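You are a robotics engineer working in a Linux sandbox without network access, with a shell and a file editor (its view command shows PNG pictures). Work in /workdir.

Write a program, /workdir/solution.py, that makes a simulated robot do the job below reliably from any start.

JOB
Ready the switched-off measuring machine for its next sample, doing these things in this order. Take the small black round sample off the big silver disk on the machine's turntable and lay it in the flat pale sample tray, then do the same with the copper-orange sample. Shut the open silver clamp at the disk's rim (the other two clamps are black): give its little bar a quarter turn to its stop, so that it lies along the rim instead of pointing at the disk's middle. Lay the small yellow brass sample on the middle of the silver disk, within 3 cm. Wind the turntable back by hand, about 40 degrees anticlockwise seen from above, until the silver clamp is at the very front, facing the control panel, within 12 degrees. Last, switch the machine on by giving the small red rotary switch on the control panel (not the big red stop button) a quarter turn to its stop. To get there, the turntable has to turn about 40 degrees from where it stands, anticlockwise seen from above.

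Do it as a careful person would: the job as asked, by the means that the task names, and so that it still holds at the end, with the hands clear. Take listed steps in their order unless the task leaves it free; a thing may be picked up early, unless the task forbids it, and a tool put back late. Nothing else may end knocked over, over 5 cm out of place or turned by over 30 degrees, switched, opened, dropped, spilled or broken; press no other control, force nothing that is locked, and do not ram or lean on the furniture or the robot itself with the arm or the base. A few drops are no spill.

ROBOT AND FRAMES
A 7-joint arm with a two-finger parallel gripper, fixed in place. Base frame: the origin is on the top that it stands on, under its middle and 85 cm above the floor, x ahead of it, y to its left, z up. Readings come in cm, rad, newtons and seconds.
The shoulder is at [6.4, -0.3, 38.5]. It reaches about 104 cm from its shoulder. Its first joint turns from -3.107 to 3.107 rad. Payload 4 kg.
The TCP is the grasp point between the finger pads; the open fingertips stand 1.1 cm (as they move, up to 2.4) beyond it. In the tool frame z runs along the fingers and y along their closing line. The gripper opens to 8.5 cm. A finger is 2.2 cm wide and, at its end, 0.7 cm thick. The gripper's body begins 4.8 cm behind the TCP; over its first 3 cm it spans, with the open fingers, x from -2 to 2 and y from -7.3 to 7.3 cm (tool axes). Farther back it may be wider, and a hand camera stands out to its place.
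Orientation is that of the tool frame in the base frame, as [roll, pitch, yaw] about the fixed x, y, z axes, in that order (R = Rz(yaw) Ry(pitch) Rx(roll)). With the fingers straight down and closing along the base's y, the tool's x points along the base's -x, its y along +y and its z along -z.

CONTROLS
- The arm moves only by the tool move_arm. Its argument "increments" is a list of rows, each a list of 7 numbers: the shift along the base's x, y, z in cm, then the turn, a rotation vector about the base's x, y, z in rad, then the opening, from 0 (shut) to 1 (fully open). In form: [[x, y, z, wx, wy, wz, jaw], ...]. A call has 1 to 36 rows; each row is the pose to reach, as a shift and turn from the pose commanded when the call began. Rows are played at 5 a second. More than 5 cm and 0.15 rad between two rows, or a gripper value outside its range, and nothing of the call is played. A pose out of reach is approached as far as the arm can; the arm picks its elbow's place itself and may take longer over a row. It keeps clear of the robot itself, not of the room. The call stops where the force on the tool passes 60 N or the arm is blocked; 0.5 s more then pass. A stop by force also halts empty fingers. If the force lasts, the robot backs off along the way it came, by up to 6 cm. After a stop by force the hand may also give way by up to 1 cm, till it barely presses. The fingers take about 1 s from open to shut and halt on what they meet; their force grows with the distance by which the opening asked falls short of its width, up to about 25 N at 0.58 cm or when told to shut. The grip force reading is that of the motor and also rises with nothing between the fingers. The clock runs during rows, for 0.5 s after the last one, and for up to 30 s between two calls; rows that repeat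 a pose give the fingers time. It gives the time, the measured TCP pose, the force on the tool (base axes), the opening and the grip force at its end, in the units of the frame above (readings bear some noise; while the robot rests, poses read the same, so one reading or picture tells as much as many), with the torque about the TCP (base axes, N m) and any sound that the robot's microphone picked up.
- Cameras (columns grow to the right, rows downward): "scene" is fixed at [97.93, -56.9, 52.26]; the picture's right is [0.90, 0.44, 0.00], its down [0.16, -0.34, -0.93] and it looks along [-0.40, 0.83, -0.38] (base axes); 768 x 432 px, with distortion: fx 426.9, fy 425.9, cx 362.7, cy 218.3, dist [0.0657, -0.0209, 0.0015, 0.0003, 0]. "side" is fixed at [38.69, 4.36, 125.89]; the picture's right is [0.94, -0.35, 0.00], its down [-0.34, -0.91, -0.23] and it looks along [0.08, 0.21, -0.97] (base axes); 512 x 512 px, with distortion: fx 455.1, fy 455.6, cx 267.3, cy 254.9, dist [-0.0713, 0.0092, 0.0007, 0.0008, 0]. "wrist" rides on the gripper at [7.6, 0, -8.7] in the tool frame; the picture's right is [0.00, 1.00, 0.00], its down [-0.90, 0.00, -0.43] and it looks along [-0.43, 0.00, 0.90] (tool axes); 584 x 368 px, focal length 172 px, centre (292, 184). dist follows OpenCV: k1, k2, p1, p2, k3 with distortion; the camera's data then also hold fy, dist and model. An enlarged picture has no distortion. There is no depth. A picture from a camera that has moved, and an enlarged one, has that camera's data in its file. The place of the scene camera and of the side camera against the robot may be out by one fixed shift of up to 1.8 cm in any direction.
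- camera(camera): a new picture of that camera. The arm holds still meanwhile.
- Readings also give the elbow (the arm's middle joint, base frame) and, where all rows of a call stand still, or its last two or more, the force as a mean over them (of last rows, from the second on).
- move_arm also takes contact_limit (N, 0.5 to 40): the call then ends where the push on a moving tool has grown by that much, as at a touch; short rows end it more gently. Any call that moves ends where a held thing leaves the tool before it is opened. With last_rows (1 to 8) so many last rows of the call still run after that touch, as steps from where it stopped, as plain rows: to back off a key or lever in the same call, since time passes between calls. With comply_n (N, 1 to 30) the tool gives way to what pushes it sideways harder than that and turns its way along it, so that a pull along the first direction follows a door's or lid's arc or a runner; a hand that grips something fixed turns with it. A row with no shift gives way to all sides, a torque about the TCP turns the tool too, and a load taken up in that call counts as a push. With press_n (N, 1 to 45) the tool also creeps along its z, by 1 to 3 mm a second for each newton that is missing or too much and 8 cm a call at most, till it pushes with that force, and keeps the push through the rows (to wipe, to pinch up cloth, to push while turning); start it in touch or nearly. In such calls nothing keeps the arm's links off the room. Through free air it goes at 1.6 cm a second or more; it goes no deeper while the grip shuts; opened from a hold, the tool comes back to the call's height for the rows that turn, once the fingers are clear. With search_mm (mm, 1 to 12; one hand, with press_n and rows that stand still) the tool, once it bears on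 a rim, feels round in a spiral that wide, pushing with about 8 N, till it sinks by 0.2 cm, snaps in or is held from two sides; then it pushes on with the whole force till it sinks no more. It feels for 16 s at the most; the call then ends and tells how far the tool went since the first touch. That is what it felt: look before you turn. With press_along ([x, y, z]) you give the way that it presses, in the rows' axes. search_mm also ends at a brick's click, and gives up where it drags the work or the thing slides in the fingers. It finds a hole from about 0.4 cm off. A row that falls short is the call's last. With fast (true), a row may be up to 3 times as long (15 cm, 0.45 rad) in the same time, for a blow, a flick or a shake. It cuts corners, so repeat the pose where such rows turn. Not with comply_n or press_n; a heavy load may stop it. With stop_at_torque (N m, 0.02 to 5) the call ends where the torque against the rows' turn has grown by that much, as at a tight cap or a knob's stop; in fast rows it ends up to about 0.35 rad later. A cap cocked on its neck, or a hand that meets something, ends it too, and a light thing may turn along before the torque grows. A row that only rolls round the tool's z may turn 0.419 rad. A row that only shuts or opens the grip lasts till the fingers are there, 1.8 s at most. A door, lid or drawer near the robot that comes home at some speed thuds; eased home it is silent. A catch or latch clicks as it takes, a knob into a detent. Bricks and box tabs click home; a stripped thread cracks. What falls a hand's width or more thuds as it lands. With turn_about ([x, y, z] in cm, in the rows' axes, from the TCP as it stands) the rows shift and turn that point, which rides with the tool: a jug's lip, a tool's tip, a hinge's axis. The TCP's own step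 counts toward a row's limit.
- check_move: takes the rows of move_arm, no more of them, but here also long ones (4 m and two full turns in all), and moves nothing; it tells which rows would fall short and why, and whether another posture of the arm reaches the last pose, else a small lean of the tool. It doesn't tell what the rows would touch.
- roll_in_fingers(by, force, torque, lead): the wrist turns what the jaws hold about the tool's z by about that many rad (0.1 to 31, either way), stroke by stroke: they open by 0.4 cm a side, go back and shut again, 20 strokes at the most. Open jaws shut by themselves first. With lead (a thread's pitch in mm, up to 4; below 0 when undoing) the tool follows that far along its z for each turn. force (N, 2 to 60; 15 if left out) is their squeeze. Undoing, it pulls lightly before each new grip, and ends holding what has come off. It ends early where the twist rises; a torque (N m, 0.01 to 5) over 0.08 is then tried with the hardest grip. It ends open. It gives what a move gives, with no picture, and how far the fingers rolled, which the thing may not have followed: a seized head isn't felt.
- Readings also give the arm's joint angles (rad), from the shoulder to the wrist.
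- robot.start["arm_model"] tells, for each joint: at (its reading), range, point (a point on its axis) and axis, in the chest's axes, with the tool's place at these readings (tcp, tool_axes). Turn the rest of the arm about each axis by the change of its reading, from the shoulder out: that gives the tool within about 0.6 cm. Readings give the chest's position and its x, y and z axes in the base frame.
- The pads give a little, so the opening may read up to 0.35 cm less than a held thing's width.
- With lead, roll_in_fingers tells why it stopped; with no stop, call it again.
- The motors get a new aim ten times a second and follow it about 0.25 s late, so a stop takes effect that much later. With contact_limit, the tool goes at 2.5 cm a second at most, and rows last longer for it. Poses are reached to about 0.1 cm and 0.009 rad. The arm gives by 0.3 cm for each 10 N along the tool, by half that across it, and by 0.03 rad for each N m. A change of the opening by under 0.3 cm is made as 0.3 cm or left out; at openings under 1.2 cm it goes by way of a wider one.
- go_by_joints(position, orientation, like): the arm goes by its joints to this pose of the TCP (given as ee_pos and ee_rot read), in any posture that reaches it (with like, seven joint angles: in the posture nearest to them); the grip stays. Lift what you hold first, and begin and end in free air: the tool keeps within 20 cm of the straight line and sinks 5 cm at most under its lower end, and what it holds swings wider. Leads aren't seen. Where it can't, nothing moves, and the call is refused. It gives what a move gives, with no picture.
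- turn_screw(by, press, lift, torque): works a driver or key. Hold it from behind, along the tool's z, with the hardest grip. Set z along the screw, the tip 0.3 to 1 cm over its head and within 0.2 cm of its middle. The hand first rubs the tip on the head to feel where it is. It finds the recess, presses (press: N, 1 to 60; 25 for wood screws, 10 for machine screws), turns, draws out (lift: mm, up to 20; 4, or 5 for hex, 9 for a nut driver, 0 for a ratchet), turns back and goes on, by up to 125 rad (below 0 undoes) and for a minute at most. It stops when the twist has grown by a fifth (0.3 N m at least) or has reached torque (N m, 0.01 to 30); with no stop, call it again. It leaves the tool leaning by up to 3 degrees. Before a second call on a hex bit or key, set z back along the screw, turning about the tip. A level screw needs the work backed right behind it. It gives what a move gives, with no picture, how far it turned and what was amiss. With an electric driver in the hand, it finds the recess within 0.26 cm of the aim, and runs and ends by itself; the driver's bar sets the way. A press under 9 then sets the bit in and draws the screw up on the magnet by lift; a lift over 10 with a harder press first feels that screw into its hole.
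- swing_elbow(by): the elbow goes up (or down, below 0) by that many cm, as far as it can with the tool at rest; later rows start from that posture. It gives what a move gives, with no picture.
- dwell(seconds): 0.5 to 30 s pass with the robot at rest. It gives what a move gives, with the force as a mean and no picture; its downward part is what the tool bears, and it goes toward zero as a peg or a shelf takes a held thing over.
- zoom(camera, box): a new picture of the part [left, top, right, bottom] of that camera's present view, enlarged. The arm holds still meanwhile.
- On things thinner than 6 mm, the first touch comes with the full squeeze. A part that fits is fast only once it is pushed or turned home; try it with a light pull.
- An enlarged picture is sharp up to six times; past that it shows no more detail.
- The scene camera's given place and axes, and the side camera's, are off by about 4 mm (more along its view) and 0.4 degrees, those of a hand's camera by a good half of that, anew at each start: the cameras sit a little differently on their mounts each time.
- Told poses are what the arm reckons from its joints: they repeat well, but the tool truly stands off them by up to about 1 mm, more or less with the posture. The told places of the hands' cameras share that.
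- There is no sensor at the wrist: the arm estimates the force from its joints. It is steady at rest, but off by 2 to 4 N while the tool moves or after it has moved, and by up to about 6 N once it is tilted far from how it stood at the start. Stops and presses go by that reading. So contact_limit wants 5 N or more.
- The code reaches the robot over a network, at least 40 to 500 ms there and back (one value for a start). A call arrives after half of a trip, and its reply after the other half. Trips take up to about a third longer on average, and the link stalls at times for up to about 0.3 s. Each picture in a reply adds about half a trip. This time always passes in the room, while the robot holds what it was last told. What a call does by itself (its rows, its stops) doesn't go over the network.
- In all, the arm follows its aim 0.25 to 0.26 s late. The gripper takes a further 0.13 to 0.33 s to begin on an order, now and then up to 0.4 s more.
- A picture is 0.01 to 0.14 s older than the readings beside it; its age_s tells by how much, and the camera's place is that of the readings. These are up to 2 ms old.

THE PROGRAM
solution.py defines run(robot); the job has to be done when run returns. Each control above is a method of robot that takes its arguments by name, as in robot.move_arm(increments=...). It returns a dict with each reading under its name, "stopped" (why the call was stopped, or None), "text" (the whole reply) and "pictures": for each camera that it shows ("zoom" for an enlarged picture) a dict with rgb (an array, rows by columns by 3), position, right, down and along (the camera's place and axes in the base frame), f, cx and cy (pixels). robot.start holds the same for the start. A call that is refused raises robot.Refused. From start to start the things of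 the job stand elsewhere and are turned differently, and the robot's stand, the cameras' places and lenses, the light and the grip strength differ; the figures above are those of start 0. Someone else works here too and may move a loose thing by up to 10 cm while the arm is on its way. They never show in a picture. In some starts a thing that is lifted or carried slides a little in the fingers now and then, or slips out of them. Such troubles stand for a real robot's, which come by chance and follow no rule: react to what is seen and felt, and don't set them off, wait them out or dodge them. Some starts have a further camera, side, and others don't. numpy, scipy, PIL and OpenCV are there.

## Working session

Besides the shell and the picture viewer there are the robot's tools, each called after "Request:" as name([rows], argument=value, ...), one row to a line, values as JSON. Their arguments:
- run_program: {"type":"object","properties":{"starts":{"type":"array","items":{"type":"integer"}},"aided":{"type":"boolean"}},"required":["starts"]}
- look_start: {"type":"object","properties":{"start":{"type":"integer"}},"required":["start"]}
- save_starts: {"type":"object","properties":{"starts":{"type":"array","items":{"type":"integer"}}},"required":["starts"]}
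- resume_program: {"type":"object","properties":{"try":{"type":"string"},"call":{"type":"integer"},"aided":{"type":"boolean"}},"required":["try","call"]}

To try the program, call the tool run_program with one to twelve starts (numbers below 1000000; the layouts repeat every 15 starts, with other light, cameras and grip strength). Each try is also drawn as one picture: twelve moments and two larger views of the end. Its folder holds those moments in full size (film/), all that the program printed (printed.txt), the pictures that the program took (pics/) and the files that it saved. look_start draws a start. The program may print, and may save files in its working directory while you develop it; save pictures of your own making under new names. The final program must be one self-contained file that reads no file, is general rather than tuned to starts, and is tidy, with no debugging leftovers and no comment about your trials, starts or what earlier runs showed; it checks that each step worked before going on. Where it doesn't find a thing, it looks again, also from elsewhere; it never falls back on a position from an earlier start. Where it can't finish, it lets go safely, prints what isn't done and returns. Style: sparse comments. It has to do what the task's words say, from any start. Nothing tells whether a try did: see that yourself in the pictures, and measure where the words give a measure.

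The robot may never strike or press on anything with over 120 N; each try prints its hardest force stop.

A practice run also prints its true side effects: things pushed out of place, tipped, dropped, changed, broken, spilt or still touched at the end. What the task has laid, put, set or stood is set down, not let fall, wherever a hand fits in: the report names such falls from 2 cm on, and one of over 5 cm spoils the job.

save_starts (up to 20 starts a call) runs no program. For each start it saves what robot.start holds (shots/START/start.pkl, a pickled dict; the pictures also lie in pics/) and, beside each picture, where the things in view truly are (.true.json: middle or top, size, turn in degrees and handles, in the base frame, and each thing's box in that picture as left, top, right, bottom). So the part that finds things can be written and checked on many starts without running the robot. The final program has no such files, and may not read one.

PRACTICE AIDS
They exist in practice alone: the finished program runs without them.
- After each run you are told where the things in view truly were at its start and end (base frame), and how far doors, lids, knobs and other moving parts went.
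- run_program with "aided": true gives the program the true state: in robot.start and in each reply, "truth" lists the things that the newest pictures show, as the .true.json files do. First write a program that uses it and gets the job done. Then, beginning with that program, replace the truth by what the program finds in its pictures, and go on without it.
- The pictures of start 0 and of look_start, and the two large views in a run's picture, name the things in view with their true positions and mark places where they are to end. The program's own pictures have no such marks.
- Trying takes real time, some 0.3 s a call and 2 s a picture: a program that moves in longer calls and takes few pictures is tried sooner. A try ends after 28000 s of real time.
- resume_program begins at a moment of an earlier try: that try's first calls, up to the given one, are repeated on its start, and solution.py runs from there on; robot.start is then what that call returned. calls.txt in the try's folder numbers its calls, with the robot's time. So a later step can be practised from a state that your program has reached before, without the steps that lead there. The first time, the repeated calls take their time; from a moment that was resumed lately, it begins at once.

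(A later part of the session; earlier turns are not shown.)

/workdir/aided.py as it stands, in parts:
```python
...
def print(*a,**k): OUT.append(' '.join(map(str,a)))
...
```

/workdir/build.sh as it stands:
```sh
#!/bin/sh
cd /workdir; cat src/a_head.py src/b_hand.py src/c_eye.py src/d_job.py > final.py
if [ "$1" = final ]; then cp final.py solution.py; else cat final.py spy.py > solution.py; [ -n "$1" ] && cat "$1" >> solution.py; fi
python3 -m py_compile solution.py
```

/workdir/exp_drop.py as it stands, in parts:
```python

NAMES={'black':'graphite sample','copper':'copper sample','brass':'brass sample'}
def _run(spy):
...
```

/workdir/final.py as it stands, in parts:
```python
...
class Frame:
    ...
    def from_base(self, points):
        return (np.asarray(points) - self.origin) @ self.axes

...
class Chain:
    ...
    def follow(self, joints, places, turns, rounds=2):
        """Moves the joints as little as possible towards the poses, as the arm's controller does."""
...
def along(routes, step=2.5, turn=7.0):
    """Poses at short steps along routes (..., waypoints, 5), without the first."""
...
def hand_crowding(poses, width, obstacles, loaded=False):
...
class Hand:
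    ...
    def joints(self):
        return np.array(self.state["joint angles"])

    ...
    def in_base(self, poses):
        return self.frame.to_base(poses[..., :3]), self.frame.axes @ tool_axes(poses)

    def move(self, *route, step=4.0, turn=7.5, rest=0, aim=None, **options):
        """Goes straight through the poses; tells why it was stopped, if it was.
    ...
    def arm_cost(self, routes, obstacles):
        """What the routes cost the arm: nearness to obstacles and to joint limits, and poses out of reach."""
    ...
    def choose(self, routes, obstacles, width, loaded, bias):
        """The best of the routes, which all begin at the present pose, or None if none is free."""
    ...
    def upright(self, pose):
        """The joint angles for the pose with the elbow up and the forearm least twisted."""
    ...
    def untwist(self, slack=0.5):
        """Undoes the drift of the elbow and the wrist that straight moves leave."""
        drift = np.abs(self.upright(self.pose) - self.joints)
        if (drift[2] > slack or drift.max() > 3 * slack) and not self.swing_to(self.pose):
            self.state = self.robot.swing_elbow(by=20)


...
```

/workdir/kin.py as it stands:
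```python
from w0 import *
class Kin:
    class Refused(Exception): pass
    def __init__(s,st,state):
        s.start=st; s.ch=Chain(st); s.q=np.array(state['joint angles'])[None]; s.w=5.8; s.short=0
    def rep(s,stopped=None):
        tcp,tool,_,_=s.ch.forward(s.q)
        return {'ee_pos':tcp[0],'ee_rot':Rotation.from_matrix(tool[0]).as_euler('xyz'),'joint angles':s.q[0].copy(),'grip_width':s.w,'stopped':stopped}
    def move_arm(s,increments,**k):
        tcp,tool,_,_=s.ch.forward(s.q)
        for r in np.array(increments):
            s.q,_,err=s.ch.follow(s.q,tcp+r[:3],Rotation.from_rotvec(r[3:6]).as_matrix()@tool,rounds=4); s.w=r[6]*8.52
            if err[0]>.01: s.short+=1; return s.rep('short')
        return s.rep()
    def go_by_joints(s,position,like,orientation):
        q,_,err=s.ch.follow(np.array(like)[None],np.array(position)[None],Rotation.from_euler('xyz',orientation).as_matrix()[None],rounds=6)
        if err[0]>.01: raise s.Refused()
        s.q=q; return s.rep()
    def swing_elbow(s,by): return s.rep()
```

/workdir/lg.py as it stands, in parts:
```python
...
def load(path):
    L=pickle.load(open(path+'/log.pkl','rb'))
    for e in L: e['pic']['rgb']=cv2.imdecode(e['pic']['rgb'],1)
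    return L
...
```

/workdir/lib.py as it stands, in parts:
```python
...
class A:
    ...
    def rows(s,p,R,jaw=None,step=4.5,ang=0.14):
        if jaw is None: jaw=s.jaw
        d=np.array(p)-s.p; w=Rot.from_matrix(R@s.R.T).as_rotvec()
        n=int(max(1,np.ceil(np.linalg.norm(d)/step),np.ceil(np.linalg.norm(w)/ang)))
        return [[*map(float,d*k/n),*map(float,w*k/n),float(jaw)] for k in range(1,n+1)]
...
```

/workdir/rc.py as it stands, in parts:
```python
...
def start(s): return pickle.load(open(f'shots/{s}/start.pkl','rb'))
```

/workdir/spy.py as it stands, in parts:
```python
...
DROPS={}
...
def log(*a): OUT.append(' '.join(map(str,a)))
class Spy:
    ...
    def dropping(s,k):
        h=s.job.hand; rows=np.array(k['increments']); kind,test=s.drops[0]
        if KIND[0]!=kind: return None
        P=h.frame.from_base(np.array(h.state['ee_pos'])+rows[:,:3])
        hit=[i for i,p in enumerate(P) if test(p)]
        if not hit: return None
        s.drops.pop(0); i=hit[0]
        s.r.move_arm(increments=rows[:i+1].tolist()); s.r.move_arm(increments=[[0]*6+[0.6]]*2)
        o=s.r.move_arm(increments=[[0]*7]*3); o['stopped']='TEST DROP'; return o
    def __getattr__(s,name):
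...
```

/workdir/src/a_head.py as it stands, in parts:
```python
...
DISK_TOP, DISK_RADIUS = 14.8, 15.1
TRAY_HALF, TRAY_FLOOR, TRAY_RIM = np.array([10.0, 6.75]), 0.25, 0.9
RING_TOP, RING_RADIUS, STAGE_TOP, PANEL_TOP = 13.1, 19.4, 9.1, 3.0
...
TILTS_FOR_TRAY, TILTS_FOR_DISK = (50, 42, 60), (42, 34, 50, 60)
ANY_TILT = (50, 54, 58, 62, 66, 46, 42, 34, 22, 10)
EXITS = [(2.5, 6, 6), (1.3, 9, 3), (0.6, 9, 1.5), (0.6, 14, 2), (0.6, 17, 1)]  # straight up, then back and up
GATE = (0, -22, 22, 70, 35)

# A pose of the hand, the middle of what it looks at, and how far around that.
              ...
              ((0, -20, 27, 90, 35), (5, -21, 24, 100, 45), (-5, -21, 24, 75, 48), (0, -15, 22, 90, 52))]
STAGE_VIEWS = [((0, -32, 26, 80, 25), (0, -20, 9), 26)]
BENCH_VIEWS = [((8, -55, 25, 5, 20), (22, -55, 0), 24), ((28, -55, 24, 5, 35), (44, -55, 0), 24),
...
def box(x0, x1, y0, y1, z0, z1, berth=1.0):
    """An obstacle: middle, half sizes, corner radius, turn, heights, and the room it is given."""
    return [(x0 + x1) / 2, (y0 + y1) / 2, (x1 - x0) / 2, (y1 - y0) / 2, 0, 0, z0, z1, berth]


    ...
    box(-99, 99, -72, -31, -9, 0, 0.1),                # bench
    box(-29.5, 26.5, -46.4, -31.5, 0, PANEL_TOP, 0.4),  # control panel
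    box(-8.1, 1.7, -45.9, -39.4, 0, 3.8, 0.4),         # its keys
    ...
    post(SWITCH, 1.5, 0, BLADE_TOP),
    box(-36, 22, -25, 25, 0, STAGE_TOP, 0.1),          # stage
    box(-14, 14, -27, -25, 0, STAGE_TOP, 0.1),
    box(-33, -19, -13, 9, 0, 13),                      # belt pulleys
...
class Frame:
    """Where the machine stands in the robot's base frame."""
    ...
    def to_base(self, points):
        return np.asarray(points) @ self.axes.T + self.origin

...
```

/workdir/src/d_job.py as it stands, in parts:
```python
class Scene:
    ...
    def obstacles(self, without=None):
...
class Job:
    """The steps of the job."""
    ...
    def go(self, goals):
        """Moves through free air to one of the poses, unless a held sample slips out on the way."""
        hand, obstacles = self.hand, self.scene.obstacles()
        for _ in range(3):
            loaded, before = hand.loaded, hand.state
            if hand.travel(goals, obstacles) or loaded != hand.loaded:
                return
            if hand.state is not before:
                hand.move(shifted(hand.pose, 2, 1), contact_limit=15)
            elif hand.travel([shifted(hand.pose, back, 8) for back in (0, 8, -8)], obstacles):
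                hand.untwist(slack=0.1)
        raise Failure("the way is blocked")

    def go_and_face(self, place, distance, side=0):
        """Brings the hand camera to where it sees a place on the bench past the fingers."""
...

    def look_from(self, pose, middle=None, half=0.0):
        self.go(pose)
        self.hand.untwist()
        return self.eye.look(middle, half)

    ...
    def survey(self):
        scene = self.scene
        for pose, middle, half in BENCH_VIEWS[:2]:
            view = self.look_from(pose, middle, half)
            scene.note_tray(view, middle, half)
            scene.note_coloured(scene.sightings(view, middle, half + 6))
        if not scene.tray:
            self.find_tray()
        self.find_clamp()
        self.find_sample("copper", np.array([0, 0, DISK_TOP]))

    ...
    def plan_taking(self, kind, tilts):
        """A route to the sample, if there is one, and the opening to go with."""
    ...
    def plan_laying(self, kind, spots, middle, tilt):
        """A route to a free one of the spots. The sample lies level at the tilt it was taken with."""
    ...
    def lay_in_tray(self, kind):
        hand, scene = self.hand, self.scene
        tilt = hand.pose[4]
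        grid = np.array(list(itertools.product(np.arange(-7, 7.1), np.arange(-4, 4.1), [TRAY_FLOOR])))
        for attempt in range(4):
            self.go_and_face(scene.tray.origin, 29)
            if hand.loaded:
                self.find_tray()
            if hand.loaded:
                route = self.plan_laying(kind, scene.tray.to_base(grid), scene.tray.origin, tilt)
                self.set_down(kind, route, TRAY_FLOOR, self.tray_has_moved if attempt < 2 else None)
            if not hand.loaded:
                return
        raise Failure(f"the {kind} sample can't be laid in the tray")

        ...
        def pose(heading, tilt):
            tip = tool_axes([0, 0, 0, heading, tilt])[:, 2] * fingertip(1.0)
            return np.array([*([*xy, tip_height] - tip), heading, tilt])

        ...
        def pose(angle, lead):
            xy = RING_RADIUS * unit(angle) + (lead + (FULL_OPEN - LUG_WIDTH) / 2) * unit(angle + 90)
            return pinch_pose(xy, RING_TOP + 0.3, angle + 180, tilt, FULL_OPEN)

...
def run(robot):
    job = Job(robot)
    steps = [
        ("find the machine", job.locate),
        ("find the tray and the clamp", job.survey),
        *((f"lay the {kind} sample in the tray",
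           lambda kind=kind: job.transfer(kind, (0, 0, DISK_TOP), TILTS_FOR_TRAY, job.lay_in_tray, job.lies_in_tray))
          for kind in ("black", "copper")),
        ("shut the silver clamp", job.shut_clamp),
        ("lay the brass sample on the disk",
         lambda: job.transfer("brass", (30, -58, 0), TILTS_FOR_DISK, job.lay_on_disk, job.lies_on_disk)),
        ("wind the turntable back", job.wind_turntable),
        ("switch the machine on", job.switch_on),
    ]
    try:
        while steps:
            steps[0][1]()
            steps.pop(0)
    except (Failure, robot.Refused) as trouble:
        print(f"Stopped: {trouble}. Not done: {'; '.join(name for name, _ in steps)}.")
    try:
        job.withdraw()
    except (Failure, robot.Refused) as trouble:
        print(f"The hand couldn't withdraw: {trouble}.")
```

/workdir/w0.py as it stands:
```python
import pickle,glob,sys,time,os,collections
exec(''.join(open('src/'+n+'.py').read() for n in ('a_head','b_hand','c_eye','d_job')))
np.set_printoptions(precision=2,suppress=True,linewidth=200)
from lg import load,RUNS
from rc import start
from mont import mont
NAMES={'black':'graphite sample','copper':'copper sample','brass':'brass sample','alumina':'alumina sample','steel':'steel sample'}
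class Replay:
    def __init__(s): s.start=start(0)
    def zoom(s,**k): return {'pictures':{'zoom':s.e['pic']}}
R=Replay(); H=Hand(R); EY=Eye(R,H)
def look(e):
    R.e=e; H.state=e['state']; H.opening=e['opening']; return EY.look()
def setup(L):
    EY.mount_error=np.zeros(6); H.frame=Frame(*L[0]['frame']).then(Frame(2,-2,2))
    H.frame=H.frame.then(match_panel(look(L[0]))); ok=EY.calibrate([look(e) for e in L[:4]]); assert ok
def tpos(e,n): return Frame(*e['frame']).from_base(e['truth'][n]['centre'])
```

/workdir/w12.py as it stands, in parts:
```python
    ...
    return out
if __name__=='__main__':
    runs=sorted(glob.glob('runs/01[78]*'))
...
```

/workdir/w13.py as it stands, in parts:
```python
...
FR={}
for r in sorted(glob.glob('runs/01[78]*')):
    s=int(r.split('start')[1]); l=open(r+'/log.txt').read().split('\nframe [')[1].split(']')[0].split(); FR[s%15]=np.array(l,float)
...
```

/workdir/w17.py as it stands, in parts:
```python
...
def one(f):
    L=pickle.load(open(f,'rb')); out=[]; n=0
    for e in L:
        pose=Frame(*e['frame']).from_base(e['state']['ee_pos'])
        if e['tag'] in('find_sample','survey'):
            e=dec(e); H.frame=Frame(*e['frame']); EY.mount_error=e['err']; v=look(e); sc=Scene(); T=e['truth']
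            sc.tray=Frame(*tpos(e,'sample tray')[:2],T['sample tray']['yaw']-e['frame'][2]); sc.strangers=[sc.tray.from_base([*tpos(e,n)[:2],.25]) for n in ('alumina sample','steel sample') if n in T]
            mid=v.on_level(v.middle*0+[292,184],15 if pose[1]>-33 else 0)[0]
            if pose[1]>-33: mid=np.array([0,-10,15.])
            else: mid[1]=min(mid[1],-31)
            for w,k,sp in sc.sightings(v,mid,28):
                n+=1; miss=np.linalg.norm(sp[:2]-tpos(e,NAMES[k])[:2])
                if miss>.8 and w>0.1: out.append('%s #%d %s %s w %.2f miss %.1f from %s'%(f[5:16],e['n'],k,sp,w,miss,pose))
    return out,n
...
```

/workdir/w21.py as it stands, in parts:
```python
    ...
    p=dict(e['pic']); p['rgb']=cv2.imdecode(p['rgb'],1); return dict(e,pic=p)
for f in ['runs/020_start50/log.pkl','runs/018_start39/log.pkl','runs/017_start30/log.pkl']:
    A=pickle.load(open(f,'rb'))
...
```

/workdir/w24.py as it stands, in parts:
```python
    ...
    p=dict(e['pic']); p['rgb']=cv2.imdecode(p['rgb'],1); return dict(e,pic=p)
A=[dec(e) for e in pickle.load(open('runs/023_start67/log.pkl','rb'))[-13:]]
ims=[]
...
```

View /tmp/a.png

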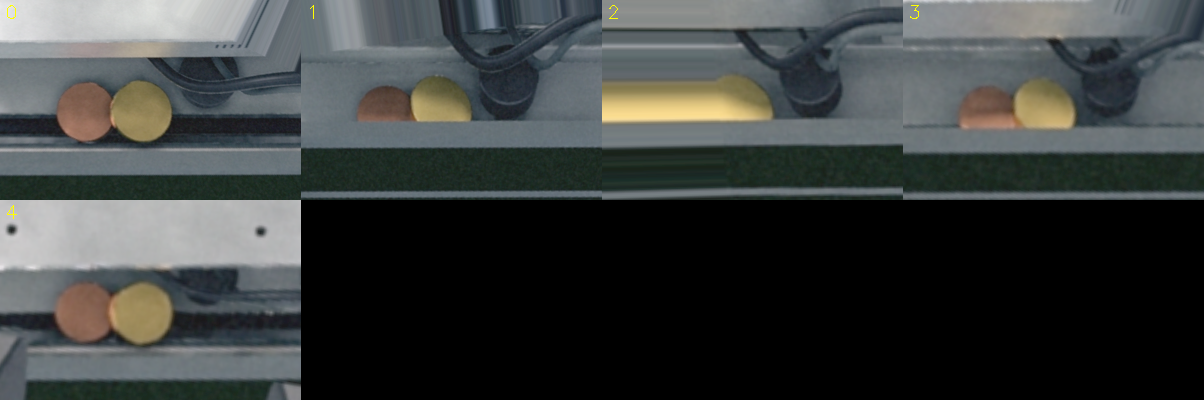

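```bash
cd /workdir && cp -r src src_before_cross && python3 - <<'E'
def sub(p,*pairs):
    s=open(p).read()
    for a,b in pairs:
        assert s.count(a)==1,(a,s.count(a))
        s=s.replace(a,b)
    open(p,'w').write(s)
sub('src/a_head.py',
("EXITS = [(2.5, 6, 6), (1.3, 9, 3), (0.6, 9, 1.5), (0.6, 14, 2), (0.6, 17, 1)]  # straight up, then back and up\nGATE = (0, -22, 22, 70, 35)\n",
 "# Ways out of a grasp: straight up, then back and up.\nEXITS = [(2.5, 6, 6), (1.3, 9, 3), (0.6, 9, 1.5), (0.6, 14, 2), (0.6, 17, 1), (7, 2, 10)]\nGATE = (0, -22, 22, 70, 35)\nCROSSING = np.array([(-3, -20, 19, 75, 0), (-5, -28, 12.5, 75, 0), (0, -37, 9, 65, 0), (7, -50, 7.5, 45, 0)])\n"),
("STAGE_VIEWS = [((0, -32, 26, 80, 25), (0, -20, 9), 26)]","STAGE_VIEWS = [((0, -32, 26, 80, 25), (0, -20, 9), 26), ((-4, -38, 19, 80, 12), (-4, -30, 3), 14)]"),
("box(-29.5, 26.5, -46.4, -31.5, 0, PANEL_TOP, 0.4),  # control panel","box(-29.5, 26.5, -46.4, -32, 0, PANEL_TOP, 0.4),   # control panel"),
("    box(-36, 22, -25, 25, 0, STAGE_TOP, 0.1),          # stage\n","    box(-36, 22, -32, -25, 0, 2.45, 0.1),              # ledge\n    box(-36, 22, -25, 25, 0, STAGE_TOP, 0.1),          # stage\n"),
)
sub('src/d_job.py',
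("""    def look_from(self, pose, middle=None, half=0.0):""",
'''    def carry_across(self, waypoints):
        """Carries a sample low and level over the control panel, if that way is free."""
        hand, here = self.hand, self.hand.pose
        routes = [[here, *(waypoints + [0, 0, 0, turn, tilt])] for tilt in (here[4], 42) for turn in (0, -15, 15)]
        route = hand.choose(routes, self.scene.obstacles(), hand.width, True, 0.5 * np.arange(len(routes)))
        if route is not None:
            hand.move(*route[1:], rest=1)

    def look_from(self, pose, middle=None, half=0.0):'''),
("""        for attempt in range(4):
            self.go_and_face(scene.tray.origin, 29)
""","""        if hand.pose[1] > CROSSING[1, 1]:
            self.carry_across(CROSSING)
        for attempt in range(4):
            if hand.loaded:
                self.go_and_face(scene.tray.origin, 29)
"""),
("""        for _ in range(3):
            self.go(GATE)
""","""        if hand.pose[1] < CROSSING[2, 1]:
            self.carry_across(CROSSING[:0:-1])
        for _ in range(3):
            if hand.loaded:
                self.go(GATE)
"""),
)
E
cat > w25.py <<'E'
from kin import *
from multiprocessing import Pool
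def one(a):
    run,seed=a
    L=pickle.load(open(run+'/log.pkl','rb')); rng=np.random.default_rng(seed); out=[]
    R.start=start(int(run.split('start')[1])%15); J=Job(R); h=J.hand; sc=J.scene
    e0=[x for x in L if x['tag']=='find_sample'][1]; T=e0['truth']; e=[x for x in L if x['tag']=='find_sample'][0]
    h.frame=Frame(*e['frame'])
    sc.tray=Frame(*tpos(e0,'sample tray')[:2],T['sample tray']['yaw']-e['frame'][2]); sc.strangers=[np.array([6.15,-3.05,.25]),np.array([3.15,3.15,.25])]
    br=tpos(e0,'brass sample')-[0,0,.6]; cu=tpos(L[5],'copper sample') if 'copper sample' in L[5]['truth'] else None
    grid=np.array(list(itertools.product(np.arange(-7,7.1),np.arange(-4,4.1),[TRAY_FLOOR])))
    for kind,p in (('black',np.array([0,0,DISK_TOP])),('copper',np.array([*cu[:2],DISK_TOP])),('copper',np.array([-5+rng.normal(),rng.uniform(-30,-29),2.45])),('brass',br),('brass',np.array([-5+rng.normal(),rng.uniform(-30,-29),2.45]))):
        h.opening=5.8; h.robot=K=Kin(R.start,e['state']); h.state=K.rep(); sc.samples={kind:p}
        if p[2]==0: J.go_and_face(p,26)
        elif p[2]<3: J.go(STAGE_VIEWS[1][0]); h.untwist()
        r,o=J.plan_taking(kind,TILTS_FOR_DISK if kind=='brass' else TILTS_FOR_TRAY)
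        if r is None: out.append('%s %s %s NO PICK'%(run[-2:],kind,p)); continue
        h.move(*r[1:]); h.move(r[2],r[1]); sc.samples={}; tilt=h.pose[4]
        rep=K.rep; K.rep=lambda st=None: dict(rep(st),grip_width=3.9); h.opening=0; h.state=K.rep(); q0=h.joints
        msg='%s %s %s pick %s exit %.1f'%(run[-2:],kind,p.round(1),r[3][3:].round(),r[2][2]-r[3][2])
        try:
            if kind=='brass':
                if h.pose[1]<CROSSING[2,1]: J.carry_across(CROSSING[:0:-1])
                msg+=' cross %s'%h.pose.round(); J.go(GATE); d=np.abs(h.upright(h.pose)-h.joints); h.untwist(); m=np.array([0,0,DISK_TOP]); rr=J.plan_laying(kind,m[None],m,tilt)
            else:
                if h.pose[1]>CROSSING[1,1]: J.carry_across(CROSSING)
                msg+=' cross %s'%h.pose.round(); u=h.untwist; dd=[]; h.untwist=lambda **k:(dd.append(np.abs(h.upright(h.pose)-h.joints)),u(**k)); J.go_and_face(sc.tray.origin,29); del h.untwist; d=dd[-1]; rr=J.plan_laying(kind,sc.tray.to_base(grid),sc.tray.origin,tilt)
            msg+=' drift %.1f %.1f lay %s short %d'%(d[2],d.max(),rr[3][3:].round(),K.short)
        except Failure as f: msg+=' FAIL %s'%f
        out.append(msg)
    return out
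if __name__=='__main__':
    runs=sorted(glob.glob('runs/01[78]*'))
    with Pool(2) as P:
        for o in P.imap(one,[(r,i) for i,r in enumerate(runs)]):
            for x in o: print(' '.join(x.split()))
E
time python3 w25.py
```

```text
30 black [ 0. 0. 14.8] pick [89. 50.] exit 2.5 cross [-0. -7. 23. 89. 50.] drift 0.0 2.3 lay [13. 50.] short 0
30 copper [ -4.4 -11.3 14.8] pick [127. 50.] exit 2.5 cross [ -0. -17. 23. 127. 50.] drift 0.0 2.2 lay [13. 50.] short 0
30 copper [ -4.9 -29.7 2.4] pick [90. 22.] exit 7.0 cross [ -5. -32. 15. 90. 22.] drift 0.0 1.9 lay [-5. 22.] short 0
30 brass [ 51.8 -59.3 -0. ] pick [-10. 42.] exit 2.5 cross [ -5. -28. 13. 75. 42.] drift 1.5 1.6 lay [89. 52.] short 0
30 brass [ -4.4 -30. 2.4] pick [90. 22.] exit 7.0 cross [ -4. -32. 15. 90. 22.] drift 0.4 1.5 lay [79. 32.] short 0
31 black [ 0. 0. 14.8] pick [89. 50.] exit 2.5 cross [-0. -7. 23. 89. 50.] drift 0.4 2.3 lay [ 7. 50.] short 0
31 copper [-9.2 4.9 14.8] pick [128. 60.] exit 1.3 cross [ -3. -3. 20. 128. 60.] drift 0.4 2.2 lay [-3. 60.] short 0
31 copper [ -4.7 -29. 2.4] pick [91. 22.] exit 2.5 cross [ -5. -35. 11. 91. 22.] drift 0.5 1.1 lay [ 6. 22.] short 0
31 brass [ 23.8 -70.3 0. ] pick [ 0. 42.] exit 2.5 cross [ -5. -28. 12. 75. 42.] drift 0.0 0.1 lay [89. 52.] short 0
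31 brass [ -4.7 -29.1 2.4] pick [95. 34.] exit 2.5 cross [ -4. -35. 11. 95. 34.] drift 0.0 1.5 lay [89. 44.] short 0
32 black [ 0. 0. 14.8] pick [89. 50.] exit 2.5 cross [-0. -7. 23. 89. 50.] drift 0.2 2.2 lay [10. 50.] short 0
32 copper [-1.4 11.3 14.8] pick [94. 60.] exit 0.6 cross [-1. 1. 19. 94. 60.] drift 0.2 2.3 lay [-0. 60.] short 0
32 copper [ -4.8 -29.7 2.4] pick [90. 22.] exit 7.0 cross [ -5. -32. 15. 90. 22.] drift 0.4 1.3 lay [20. 22.] short 0
32 brass [ 10.5 -63.7 -0. ] pick [75. 42.] exit 2.5 cross [ 9. -70. 9. 75. 42.] drift 0.0 1.9 lay [89. 52.] short 0
32 brass [ -5.4 -29.9 2.4] pick [91. 22.] exit 7.0 cross [ -5. -32. 15. 91. 22.] drift 0.4 1.5 lay [79. 32.] short 0
33 black [ 0. 0. 14.8] pick [89. 50.] exit 2.5 cross [-0. -7. 23. 89. 50.] drift 0.2 2.2 lay [28. 50.] short 0
33 copper [-5.4 8.2 14.8] pick [106. 60.] exit 0.6 cross [ -3. -2. 19. 106. 60.] drift 0.2 2.2 lay [29. 60.] short 0
33 copper [ -3. -29.8 2.4] pick [86. 22.] exit 7.0 cross [ -3. -32. 15. 86. 22.] drift 0.4 1.3 lay [17. 22.] short 0
33 brass [ 25.4 -63.9 0. ] pick [-14. 42.] exit 2.5 cross [ -5. -28. 12. 75. 42.] drift 0.0 0.2 lay [89. 52.] short 0
33 brass [ -4.6 -29.4 2.4] pick [94. 34.] exit 2.5 cross [ -4. -36. 11. 86. 34.] drift 0.6 1.5 lay [89. 44.] short 1
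34 black [ 0. 0. 14.8] pick [89. 50.] exit 2.5 cross [-0. -7. 23. 89. 50.] drift 0.6 1.1 lay [-3. 50.] short 0
34 copper [11.3 -4. 14.8] pick [80. 60.] exit 2.5 cross [ 10. -11. 23. 80. 60.] drift 0.5 2.4 lay [-2. 60.] short 0
34 copper [ -5.7 -29.5 2.4] pick [91. 22.] exit 2.5 cross [ -6. -35. 11. 91. 22.] drift 0.6 1.1 lay [ 7. 32.] short 0
34 brass [ 20.2 -58.5 0. ] pick [32. 42.] exit 2.5 cross [ -5. -28. 12. 75. 42.] drift 0.0 0.3 lay [89. 52.] short 0
34 brass [ -3.3 -29.9 2.4] pick [86. 22.] exit 7.0 cross [ -3. -32. 15. 86. 22.] drift 0.5 1.5 lay [79. 32.] short 0
35 black [ 0. 0. 14.8] pick [89. 50.] exit 2.5 cross [-0. -7. 23. 89. 50.] drift 0.7 1.0 lay [ 3. 50.] short 0
35 copper [ 1.4 -11.4 14.8] pick [93. 50.] exit 2.5 cross [ 2. -18. 23. 93. 50.] drift 0.7 1.0 lay [ 3. 50.] short 0
35 copper [ -5.8 -29.2 2.4] pick [89. 22.] exit 2.5 cross [ -6. -35. 11. 89. 22.] drift 0.7 1.0 lay [ 3. 32.] short 0
35 brass [ 17. -57.6 -0. ] pick [63. 42.] exit 2.5 cross [ 14. -64. 9. 63. 42.] drift 0.0 1.8 lay [89. 52.] short 0
35 brass [ -5.2 -29.7 2.4] pick [91. 22.] exit 7.0 cross [ -5. -32. 15. 91. 22.] drift 0.5 1.5 lay [79. 32.] short 0
36 black [ 0. 0. 14.8] pick [93. 50.] exit 2.5 cross [ 0. -7. 23. 93. 50.] drift 0.4 2.4 lay [ 2. 50.] short 0
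36 copper [ -3.4 -11.1 14.8] pick [111. 50.] exit 2.5 cross [ -1. -18. 23. 111. 50.] drift 0.5 2.3 lay [ 2. 50.] short 0
36 copper [ -3.9 -29.7 2.4] pick [91. 22.] exit 7.0 cross [ -4. -31. 15. 91. 22.] drift 0.3 2.5 lay [ 1. 32.] short 0
36 brass [ 15.9 -59.5 -0. ] pick [71. 42.] exit 2.5 cross [ 14. -66. 9. 71. 42.] drift 0.5 1.7 lay [93. 52.] short 0
36 brass [ -7.6 -29.6 2.4] pick [96. 22.] exit 7.0 cross [ -7. -31. 15. 96. 22.] drift 0.3 2.5 lay [83. 32.] short 0
37 black [ 0. 0. 14.8] pick [93. 50.] exit 2.5 cross [ 0. -7. 23. 93. 50.] drift 0.3 1.9 lay [-12. 50.] short 0
37 copper [-2.2 9.8 14.8] pick [98. 60.] exit 0.6 cross [-1. -0. 19. 98. 60.] drift 0.2 2.0 lay [-14. 60.] short 0
37 copper [ -5. -29.1 2.4] pick [90. 22.] exit 2.5 cross [ -5. -35. 11. 90. 22.] drift 0.6 1.8 lay [-1. 22.] short 1
37 brass [ 44.4 -59.1 0. ] pick [ 1. 42.] exit 2.5 cross [ -5. -28. 12. 90. 42.] drift 0.0 0.0 lay [93. 52.] short 0
37 brass [ -5.3 -29.8 2.4] pick [96. 22.] exit 7.0 cross [ -5. -32. 15. 96. 22.] drift 0.2 2.6 lay [83. 32.] short 0
38 black [ 0. 0. 14.8] pick [89. 50.] exit 2.5 cross [-0. -7. 23. 89. 50.] drift 0.4 2.3 lay [-3. 50.] short 0
38 copper [-6.5 -5.3 14.8] pick [102. 50.] exit 2.5 cross [ -5. -12. 23. 102. 50.] drift 0.5 2.2 lay [-3. 50.] short 0
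38 copper [ -6.7 -29. 2.4] pick [90. 22.] exit 2.5 cross [ -7. -35. 11. 90. 22.] drift 0.5 1.1 lay [ 7. 22.] short 0
38 brass [ 26.5 -63.8 0. ] pick [ 6. 42.] exit 2.5 cross [ -5. -28. 13. 75. 42.] drift 0.0 0.6 lay [89. 52.] short 0
38 brass [ -6.4 -29.2 2.4] pick [96. 34.] exit 2.5 cross [ -6. -36. 11. 96. 34.] drift 0.0 1.6 lay [89. 44.] short 0
39 black [ 0. 0. 14.8] pick [93. 50.] exit 2.5 cross [ 0. -7. 23. 93. 50.] drift 0.4 2.3 lay [-2. 50.] short 0
39 copper [ 0.9 -5.9 14.8] pick [100. 50.] exit 2.5 cross [ 2. -13. 23. 100. 50.] drift 0.4 2.3 lay [-2. 50.] short 0
39 copper [ -5.8 -29.7 2.4] pick [97. 22.] exit 7.0 cross [ -6. -32. 15. 97. 22.] drift 0.4 2.4 lay [ 7. 22.] short 0
39 brass [ 42.3 -69.4 0. ] pick [-7. 42.] exit 2.5 cross [ -5. -28. 12. 90. 42.] drift 0.0 0.0 lay [93. 52.] short 0
39 brass [ -6.7 -29.2 2.4] pick [92. 22.] exit 2.5 cross [ -6. -35. 11. 92. 22.] drift 0.6 1.8 lay [83. 32.] short 0
40 black [ 0. 0. 14.8] pick [93. 50.] exit 2.5 cross [ 0. -7. 23. 93. 50.] drift 0.0 2.3 lay [22. 50.] short 0
40 copper [-6.5 -6.6 14.8] pick [106. 50.] exit 2.5 cross [ -5. -13. 23. 106. 50.] drift 0.0 2.3 lay [22. 50.] short 0
40 copper [ -6.1 -29.8 2.4] pick [97. 22.] exit 7.0 cross [ -6. -32. 15. 96. 22.] drift 0.0 2.4 lay [ 4. 22.] short 1
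40 brass [ 27.8 -64.4 0. ] pick [16. 42.] exit 2.5 cross [ -5. -28. 13. 90. 42.] drift 0.1 0.4 lay [93. 52.] short 0
40 brass [ -5.8 -29.9 2.4] pick [97. 22.] exit 7.0 cross [ -6. -32. 15. 96. 22.] drift 0.2 2.6 lay [83. 32.] short 1
41 black [ 0. 0. 14.8] pick [93. 50.] exit 2.5 cross [ 0. -7. 23. 93. 50.] drift 0.1 2.4 lay [-4. 50.] short 0
41 copper [-11.1 -2.5 14.8] pick [121. 60.] exit 2.5 cross [ -7. -9. 23. 121. 60.] drift 0.1 2.4 lay [25. 60.] short 0
41 copper [ -5. -29.5 2.4] pick [93. 22.] exit 2.5 cross [ -5. -35. 11. 93. 22.] drift 0.9 1.6 lay [-4. 22.] short 0
41 brass [ 18.4 -49.4 0. ] pick [82. 42.] exit 2.5 cross [ -5. -28. 12. 90. 42.] drift 0.2 1.1 lay [93. 52.] short 0
41 brass [ -3.8 -30. 2.4] pick [94. 22.] exit 7.0 cross [ -4. -32. 15. 94. 22.] drift 0.3 2.5 lay [83. 32.] short 0
42 black [ 0. 0. 14.8] pick [93. 50.] exit 2.5 cross [ 0. -7. 23. 93. 50.] drift 0.3 2.3 lay [-2. 50.] short 0
42 copper [-8.1 5.6 14.8] pick [121. 60.] exit 0.6 cross [ -3. -3. 19. 121. 60.] drift 0.3 2.4 lay [ 6. 60.] short 0
42 copper [ -5. -29.1 2.4] pick [90. 22.] exit 2.5 cross [ -5. -35. 11. 90. 22.] drift 0.6 2.0 lay [-13. 22.] short 0
42 brass [ 10.9 -67.9 0. ] pick [49. 42.] exit 2.5 cross [ -5. -28. 12. 90. 42.] drift 0.2 1.1 lay [93. 52.] short 0
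42 brass [ -4.3 -29.8 2.4] pick [95. 22.] exit 7.0 cross [ -4. -32. 15. 95. 22.] drift 0.3 2.5 lay [83. 32.] short 0
43 black [ 0. 0. 14.8] pick [86. 50.] exit 2.5 cross [-1. -7. 23. 86. 50.] drift 0.6 1.0 lay [ 3. 50.] short 0
43 copper [-2.1 7.9 14.8] pick [101. 60.] exit 0.6 cross [ -0. -2. 19. 101. 60.] drift 0.6 1.0 lay [-6. 60.] short 0
43 copper [ -3.2 -29.1 2.4] pick [89. 22.] exit 2.5 cross [ -3. -35. 11. 89. 22.] drift 0.7 1.0 lay [-7. 32.] short 0
43 brass [ 7.3 -57.1 0. ] pick [-64. 42.] exit 2.5 cross [ 4. -51. 9. -64. 42.] drift 0.0 1.1 lay [86. 52.] short 0
43 brass [ -4. -29.7 2.4] pick [92. 22.] exit 7.0 cross [ -4. -32. 15. 92. 22.] drift 0.5 1.3 lay [86. 32.] short 0
44 black [ 0. 0. 14.8] pick [86. 50.] exit 2.5 cross [-0. -7. 23. 86. 50.] drift 0.4 2.2 lay [21. 50.] short 0
44 copper [-9. -0. 14.8] pick [133. 60.] exit 2.5 cross [ -4. -5. 23. 133. 60.] drift 0.5 1.2 lay [51. 60.] short 0
44 copper [ -4.3 -29.6 2.4] pick [90. 22.] exit 7.0 cross [ -4. -31. 15. 90. 22.] drift 0.5 1.2 lay [22. 22.] short 0
44 brass [ 42.7 -66.9 0. ] pick [ 2. 42.] exit 2.5 cross [ 36. -67. 9. 2. 42.] drift 0.5 1.2 lay [86. 52.] short 0
44 brass [ -6.6 -29.1 2.4] pick [91. 34.] exit 2.5 cross [ -7. -35. 11. 85. 34.] drift 0.5 1.4 lay [86. 44.] short 1
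real	0m39.326s
user	1m8.448s
sys	0m5.618s
```

```bash
cd /workdir && cat > w26.py <<'E'
from kin import *
run='runs/017_start30'
L=pickle.load(open(run+'/log.pkl','rb'))
R.start=start(0); J=Job(R); h=J.hand; sc=J.scene
e=[x for x in L if x['tag']=='find_sample'][0]; h.frame=Frame(*e['frame'])
h.opening=5.8; h.robot=K=Kin(R.start,e['state']); h.state=K.rep()
h.move((0,-7,23,89,50)); print(h.chain.limits, h.joints)
route=np.array([h.pose,*(CROSSING+[0,0,0,0,50])]); q=h.joints[None]
for p in along(route,4,9):
    q,pts,err=h.chain.follow(q,*h.in_base(p[None]),rounds=3)
    print(p.round(),round(float(hand_crowding(p,3.9,sc.obstacles(),True)),1),q[0],err[0].round(3),pts[0,3,2].round())
E
python3 w26.py
```

```text
[[-3.05 -2.2  -3.05  0.03 -3.05 -2.04 -3.05]
 [ 3.05  2.2   3.05  2.53  3.05  2.04  3.05]] [ 0.44  0.8  -0.39  1.8  -1.59  0.38  2.39]
[ -1. -10.  22.  86.  50.] 0.0 [ 0.38  0.78 -0.42  1.94 -1.91  0.37  2.72] 0.0 69.0
[ -1. -13.  21.  82.  50.] 0.0 [ 0.41  0.75 -0.33  2.06 -2.14  0.48  2.92] 0.0 69.0
[ -2. -17.  20.  79.  50.] 0.0 [ 0.43  0.73 -0.24  2.18 -2.29  0.59  3.05] 0.0 70.0
[ -3. -20.  19.  75.  50.] 0.0 [ 0.48  0.73 -0.12  2.3  -2.37  0.73  3.05] 0.04 70.0
[ -4. -23.  17.  75.  50.] 0.0 [ 0.51  0.79  0.    2.36 -2.34  0.88  3.05] 0.067 68.0
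[ -4. -25.  15.  75.  50.] 0.0 [ 0.55  0.87  0.15  2.41 -2.29  1.05  3.05] 0.09 66.0
[ -5. -28.  12.  75.  50.] 0.0 [ 0.58  0.97  0.3   2.46 -2.24  1.23  3.05] 0.113 62.0
[ -3. -31.  11.  72.  50.] 0.0 [ 0.58  1.05  0.43  2.47 -2.2   1.37  3.05] 0.092 59.0
[ -2. -34.  10.  68.  50.] 0.1 [ 0.57  1.13  0.54  2.46 -2.18  1.48  3.05] 0.074 56.0
[  0. -37.   9.  65.  50.] 0.3 [ 0.54  1.21  0.62  2.45 -2.16  1.58  3.05] 0.056 53.0
[  2. -40.   9.  60.  50.] 0.5 [ 0.49  1.25  0.68  2.45 -2.17  1.65  3.05] 0.032 51.0
[  4. -44.   8.  55.  50.] 0.1 [ 0.44  1.28  0.71  2.44 -2.18  1.68  3.05] 0.011 50.0
[  5. -47.   8.  50.  50.] 0.0 [ 0.38  1.3   0.73  2.42 -2.19  1.7   3.04] 0.0 49.0
[  7. -50.   8.  45.  50.] 0.0 [ 0.32  1.31  0.74  2.4  -2.22  1.69  3.  ] 0.0 49.0
```

```bash
cd /workdir && cat > w27.py <<'E'
from kin import *
for run in ('runs/017_start30','runs/017_start36','runs/018_start43'):
    L=pickle.load(open(run+'/log.pkl','rb'))
    R.start=start(int(run[-2:])%15); J=Job(R); h=J.hand; sc=J.scene
    e=[x for x in L if x['tag']=='find_sample'][0]; h.frame=Frame(*e['frame'])
    h.opening=5.8; h.robot=K=Kin(R.start,e['state']); h.state=K.rep()
    h.move((0,-7,23,89,50)); print(run,h.joints)
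    for tilt in (60,50,42,35):
        hs=range(30,131,10)
        routes=np.array([[h.pose,*[(*p[:3],a,tilt) for p in CROSSING]] for a in hs])
        print(tilt,dict(zip(hs,h.arm_cost(routes,sc.obstacles()).round(1).tolist())))
E
python3 w27.py
```

```text
runs/017_start30 [ 0.44  0.8  -0.39  1.8  -1.59  0.38  2.39]
60 {30: 821.0, 40: 101.5, 50: 101.4, 60: 101.4, 70: 101.4, 80: 101.4, 90: 101.1, 100: 101.1, 110: 0.4, 120: 0.2, 130: 0.2}
50 {30: 609.3, 40: 101.3, 50: 101.1, 60: 101.1, 70: 101.1, 80: 101.1, 90: 101.1, 100: 0.9, 110: 0.2, 120: 0.1, 130: 0.2}
42 {30: 101.1, 40: 101.1, 50: 101.1, 60: 101.1, 70: 101.1, 80: 101.0, 90: 101.0, 100: 0.3, 110: 0.1, 120: 0.1, 130: 0.1}
35 {30: 101.0, 40: 101.0, 50: 0.8, 60: 1.0, 70: 101.0, 80: 101.0, 90: 0.7, 100: 0.1, 110: 0.1, 120: 0.1, 130: 0.1}
runs/017_start36 [ 0.57  0.73 -0.28  1.93 -1.89  0.44  2.62]
60 {30: 335.3, 40: 101.8, 50: 101.7, 60: 101.6, 70: 101.5, 80: 101.4, 90: 101.4, 100: 101.1, 110: 101.1, 120: 0.5, 130: 0.3}
50 {30: 781.4, 40: 101.8, 50: 101.4, 60: 101.4, 70: 101.4, 80: 101.3, 90: 101.1, 100: 101.1, 110: 1.0, 120: 0.3, 130: 0.2}
42 {30: 101.4, 40: 101.2, 50: 101.1, 60: 101.1, 70: 101.1, 80: 101.1, 90: 101.1, 100: 101.0, 110: 0.4, 120: 0.2, 130: 0.2}
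35 {30: 101.1, 40: 101.1, 50: 101.0, 60: 101.0, 70: 101.0, 80: 101.0, 90: 101.0, 100: 0.8, 110: 0.1, 120: 0.1, 130: 0.1}
runs/018_start43 [-1.23  0.75 -0.33  1.89 -1.57  0.49  2.45]
60 {30: 101.4, 40: 101.4, 50: 101.4, 60: 101.4, 70: 101.4, 80: 101.2, 90: 101.1, 100: 101.1, 110: 0.4, 120: 0.2, 130: 0.3}
50 {30: 101.5, 40: 101.2, 50: 101.2, 60: 101.2, 70: 101.2, 80: 101.1, 90: 101.0, 100: 0.7, 110: 0.2, 120: 0.2, 130: 0.2}
42 {30: 101.1, 40: 101.1, 50: 101.1, 60: 101.1, 70: 101.1, 80: 101.0, 90: 101.0, 100: 0.2, 110: 0.1, 120: 0.1, 130: 0.2}
35 {30: 101.0, 40: 101.0, 50: 101.0, 60: 101.0, 70: 101.0, 80: 101.0, 90: 0.4, 100: 0.1, 110: 0.1, 120: 0.1, 130: 0.1}
```

```bash
cd /workdir && cat > ed.py <<'E'
def sub(p,*pairs):
    s=open(p).read()
    for a,b in pairs:
        assert s.count(a)==1,(a,s.count(a))
        s=s.replace(a,b)
    open(p,'w').write(s)
E
python3 - <<'E'
from ed import sub
sub('src/a_head.py',
("CROSSING = np.array([(-3, -20, 19, 75, 0), (-5, -28, 12.5, 75, 0), (0, -37, 9, 65, 0), (7, -50, 7.5, 45, 0)])","CROSSING = np.array([(-3, -20, 19), (-5, -28, 12.5), (0, -37, 9), (7, -50, 7.5)])"))
sub('src/d_job.py',
("""        routes = [[here, *(waypoints + [0, 0, 0, turn, tilt])] for tilt in (here[4], 42) for turn in (0, -15, 15)]
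        route = hand.choose(routes, self.scene.obstacles(), hand.width, True, 0.5 * np.arange(len(routes)))
""","""        routes = [[here, *([*place, heading, tilt] for place in places)]
                  for tilt in (here[4], 42) for heading in range(60, 136, 15)]
        route = hand.choose(routes, self.scene.obstacles(), hand.width, True, 0.15 * np.arange(len(routes)))
"""),("def carry_across(self, waypoints)","def carry_across(self, places)"))
E
python3 w25.py | grep -v " 2.4\]" | cut -c1-130; python3 w25.py | grep " 2.4\]" | grep -E "FAIL|NO PICK|short [1-9]"
```

```text
30 black [ 0. 0. 14.8] pick [89. 50.] exit 2.5 cross [ 7. -50. 8. 120. 50.] drift 0.0 2.5 lay [13. 50.] short 0
30 copper [ -4.4 -11.3 14.8] pick [127. 50.] exit 2.5 cross [ 7. -50. 7. 120. 50.] drift 0.0 2.4 lay [13. 50.] short 0
30 brass [ 51.8 -59.3 -0. ] pick [-10. 42.] exit 2.5 cross [ -5. -28. 12. 105. 42.] drift 1.2 1.6 lay [89. 52.] short 0
31 black [ 0. 0. 14.8] pick [89. 50.] exit 2.5 cross [ 7. -50. 8. 105. 50.] drift 0.5 1.1 lay [-24. 50.] short 0
31 copper [-9.2 4.9 14.8] pick [128. 60.] exit 1.3 cross [ 7. -50. 8. 120. 60.] drift 0.6 2.1 lay [-3. 60.] short 0
31 brass [ 23.8 -70.3 0. ] pick [ 0. 42.] exit 2.5 cross [ -5. -28. 12. 90. 42.] drift 0.0 0.5 lay [89. 52.] short 0
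32 black [ 0. 0. 14.8] pick [89. 50.] exit 2.5 cross [ 7. -50. 8. 120. 50.] drift 0.2 2.2 lay [10. 50.] short 0
32 copper [-1.4 11.3 14.8] pick [94. 60.] exit 0.6 cross [ 7. -50. 8. 120. 60.] drift 0.1 2.4 lay [-0. 60.] short 0
32 brass [ 10.5 -63.7 -0. ] pick [75. 42.] exit 2.5 cross [ -5. -28. 12. 105. 42.] drift 0.0 1.9 lay [89. 52.] short 0
33 black [ 0. 0. 14.8] pick [89. 50.] exit 2.5 cross [ 7. -50. 8. 120. 50.] drift 0.2 2.2 lay [28. 50.] short 0
33 copper [-5.4 8.2 14.8] pick [106. 60.] exit 0.6 cross [ 7. -50. 8. 120. 60.] drift 0.2 2.4 lay [29. 60.] short 0
33 brass [ 25.4 -63.9 0. ] pick [-14. 42.] exit 2.5 cross [ -5. -28. 12. 90. 42.] drift 0.0 0.7 lay [89. 52.] short 0
34 black [ 0. 0. 14.8] pick [89. 50.] exit 2.5 cross [ 7. -50. 8. 120. 50.] drift 0.6 1.1 lay [-3. 50.] short 0
34 copper [11.3 -4. 14.8] pick [80. 60.] exit 2.5 cross [ 7. -50. 7. 120. 60.] drift 0.6 1.0 lay [-2. 60.] short 0
34 brass [ 20.2 -58.5 0. ] pick [32. 42.] exit 2.5 cross [ -5. -28. 12. 90. 42.] drift 0.0 0.8 lay [89. 52.] short 0
35 black [ 0. 0. 14.8] pick [89. 50.] exit 2.5 cross [ 7. -50. 7. 120. 50.] drift 0.7 1.0 lay [ 3. 50.] short 0
35 copper [ 1.4 -11.4 14.8] pick [93. 50.] exit 2.5 cross [ 7. -50. 8. 120. 50.] drift 0.7 1.0 lay [ 3. 50.] short 0
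35 brass [ 17. -57.6 -0. ] pick [63. 42.] exit 2.5 cross [ -5. -28. 13. 105. 42.] drift 0.0 1.9 lay [89. 52.] short 0
36 black [ 0. 0. 14.8] pick [93. 50.] exit 2.5 cross [ 7. -50. 7. 120. 50.] drift 0.6 1.1 lay [ 2. 50.] short 0
36 copper [ -3.4 -11.1 14.8] pick [111. 50.] exit 2.5 cross [ 7. -50. 8. 120. 50.] drift 0.6 1.1 lay [ 2. 50.] short 0
36 brass [ 15.9 -59.5 -0. ] pick [71. 42.] exit 2.5 cross [ -5. -28. 12. 120. 42.] drift 0.2 2.7 lay [93. 52.] short 0
37 black [ 0. 0. 14.8] pick [93. 50.] exit 2.5 cross [ 7. -50. 7. 120. 50.] drift 0.7 1.8 lay [-12. 50.] short 0
37 copper [-2.2 9.8 14.8] pick [98. 60.] exit 0.6 cross [ 7. -50. 7. 135. 60.] drift 0.7 1.8 lay [-14. 60.] short 0
37 brass [ 44.4 -59.1 0. ] pick [ 1. 42.] exit 2.5 cross [ -5. -28. 13. 105. 42.] drift 0.9 1.4 lay [93. 52.] short 0
38 black [ 0. 0. 14.8] pick [89. 50.] exit 2.5 cross [ 7. -50. 8. 120. 50.] drift 0.5 1.1 lay [-13. 50.] short 0
38 copper [-6.5 -5.3 14.8] pick [102. 50.] exit 2.5 cross [ 7. -50. 7. 120. 50.] drift 0.5 1.1 lay [-13. 50.] short 0
38 brass [ 26.5 -63.8 0. ] pick [ 6. 42.] exit 2.5 cross [ -5. -28. 13. 105. 42.] drift 0.4 1.7 lay [89. 52.] short 0
39 black [ 0. 0. 14.8] pick [93. 50.] exit 2.5 cross [ 7. -50. 8. 120. 50.] drift 0.5 1.1 lay [-2. 50.] short 0
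39 copper [ 0.9 -5.9 14.8] pick [100. 50.] exit 2.5 cross [ 7. -50. 8. 120. 50.] drift 0.5 1.1 lay [-2. 50.] short 0
39 brass [ 42.3 -69.4 0. ] pick [-7. 42.] exit 2.5 cross [ -5. -28. 13. 105. 42.] drift 0.9 1.4 lay [93. 52.] short 0
40 black [ 0. 0. 14.8] pick [93. 50.] exit 2.5 cross [ 7. -50. 8. 120. 50.] drift 0.0 2.4 lay [22. 50.] short 0
40 copper [-6.5 -6.6 14.8] pick [106. 50.] exit 2.5 cross [ 7. -50. 8. 120. 50.] drift 0.0 2.3 lay [22. 50.] short 0
40 brass [ 27.8 -64.4 0. ] pick [16. 42.] exit 2.5 cross [ -5. -28. 13. 105. 42.] drift 0.0 0.1 lay [93. 52.] short 0
41 black [ 0. 0. 14.8] pick [93. 50.] exit 2.5 cross [ 7. -50. 8. 120. 50.] drift 0.1 2.5 lay [-4. 50.] short 0
41 copper [-11.1 -2.5 14.8] pick [121. 60.] exit 2.5 cross [ 7. -50. 7. 135. 60.] drift 0.1 2.5 lay [25. 60.] short 0
41 brass [ 18.4 -49.4 0. ] pick [82. 42.] exit 2.5 cross [ -5. -28. 12. 105. 42.] drift 0.2 0.9 lay [93. 52.] short 0
42 black [ 0. 0. 14.8] pick [93. 50.] exit 2.5 cross [ 7. -50. 7. 120. 50.] drift 0.4 1.2 lay [-21. 50.] short 0
42 copper [-8.1 5.6 14.8] pick [121. 60.] exit 0.6 cross [ 7. -50. 7. 135. 60.] drift 0.4 1.2 lay [-23. 60.] short 0
42 brass [ 10.9 -67.9 0. ] pick [49. 42.] exit 2.5 cross [ -5. -28. 13. 105. 42.] drift 0.2 0.9 lay [93. 52.] short 0
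43 black [ 0. 0. 14.8] pick [86. 50.] exit 2.5 cross [ 7. -50. 8. 105. 50.] drift 0.7 1.0 lay [ 3. 50.] short 0
43 copper [-2.1 7.9 14.8] pick [101. 60.] exit 0.6 cross [ 7. -50. 7. 120. 60.] drift 0.7 1.0 lay [-6. 60.] short 0
43 brass [ 7.3 -57.1 0. ] pick [-64. 42.] exit 2.5 cross [ 4. -51. 9. -64. 42.] drift 0.0 1.1 lay [86. 52.] short 0
44 black [ 0. 0. 14.8] pick [86. 50.] exit 2.5 cross [ 7. -50. 8. 105. 50.] drift 0.5 2.1 lay [21. 50.] short 0
44 copper [-9. -0. 14.8] pick [133. 60.] exit 2.5 cross [ 7. -50. 8. 120. 60.] drift 0.4 2.2 lay [42. 60.] short 0
44 brass [ 42.7 -66.9 0. ] pick [ 2. 42.] exit 2.5 cross [ -5. -28. 12. 105. 42.] drift 0.5 1.2 lay [86. 52.] short 0
33 brass [ -4.6 -29.4 2.4] pick [94. 34.] exit 2.5 cross [ -4. -36. 11. 86. 34.] drift 0.6 1.5 lay [89. 44.] short 1
37 copper [ -5. -29.1 2.4] pick [90. 22.] exit 2.5 cross [ -5. -35. 11. 90. 22.] drift 0.6 1.8 lay [-1. 22.] short 1
40 copper [ -6.1 -29.8 2.4] pick [97. 22.] exit 7.0 cross [ -6. -32. 15. 96. 22.] drift 0.0 2.4 lay [ 4. 22.] short 1
40 brass [ -5.8 -29.9 2.4] pick [97. 22.] exit 7.0 cross [ -6. -32. 15. 96. 22.] drift 0.2 2.6 lay [83. 32.] short 1
44 brass [ -6.6 -29.1 2.4] pick [91. 34.] exit 2.5 cross [ -7. -35. 11. 85. 34.] drift 0.5 1.4 lay [86. 44.] short 1
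```

```bash
cd /workdir && python3 - <<'E'
from ed import sub
sub('spy.py',("""        s.r.move_arm(increments=rows[:i+1].tolist()); s.r.move_arm(increments=[[0]*6+[0.6]]*2)
""","""        rows[max(i-1,0):,6]=0.6; s.r.move_arm(increments=rows[:i+2].tolist()); s.r.move_arm(increments=[[0]*6+[0.6]]*2)
"""))
E
cat > drops2.py <<'E'
def Y(a,b,c): return [('black',lambda p:p[1]<a),('copper',lambda p:p[1]<b),('brass',lambda p:-55<p[1] and p[1]>c and p[0]<12)]
DROPS.update({68:Y(-26,-34,-32),69:Y(-29,-39,-41),70:Y(-36,-24,-36),71:Y(-42,-28,-29),72:Y(-32,-45,-44),73:Y(-22,-31,-38)})
NAMES={'black':'graphite sample','copper':'copper sample','brass':'brass sample'}
_tr=Job.transfer
def _t(s,kind,*a):
    try: _tr(s,kind,*a); print(kind,'ok')
    except Failure as f:
        t=SPY[0].T[NAMES[kind]]; print(kind,'LOST',f,s.hand.frame.from_base(t['centre']).round(1),t['tilt'])
Job.transfer=_t
_fs=Job.find_sample
def _f(s,kind,near):
    r=_fs(s,kind,near); t=SPY[0].T[NAMES[kind]]
    if -47<r[1]<-17 and r[0]<27: print('  found',kind,r.round(1),'true',s.hand.frame.from_base(t['centre']).round(1),t['tilt'])
    return r
Job.find_sample=_f
Job.shut_clamp=Job.wind_turntable=Job.switch_on=lambda s:None
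E
./build.sh drops2.py
```

```text
(no output)
```

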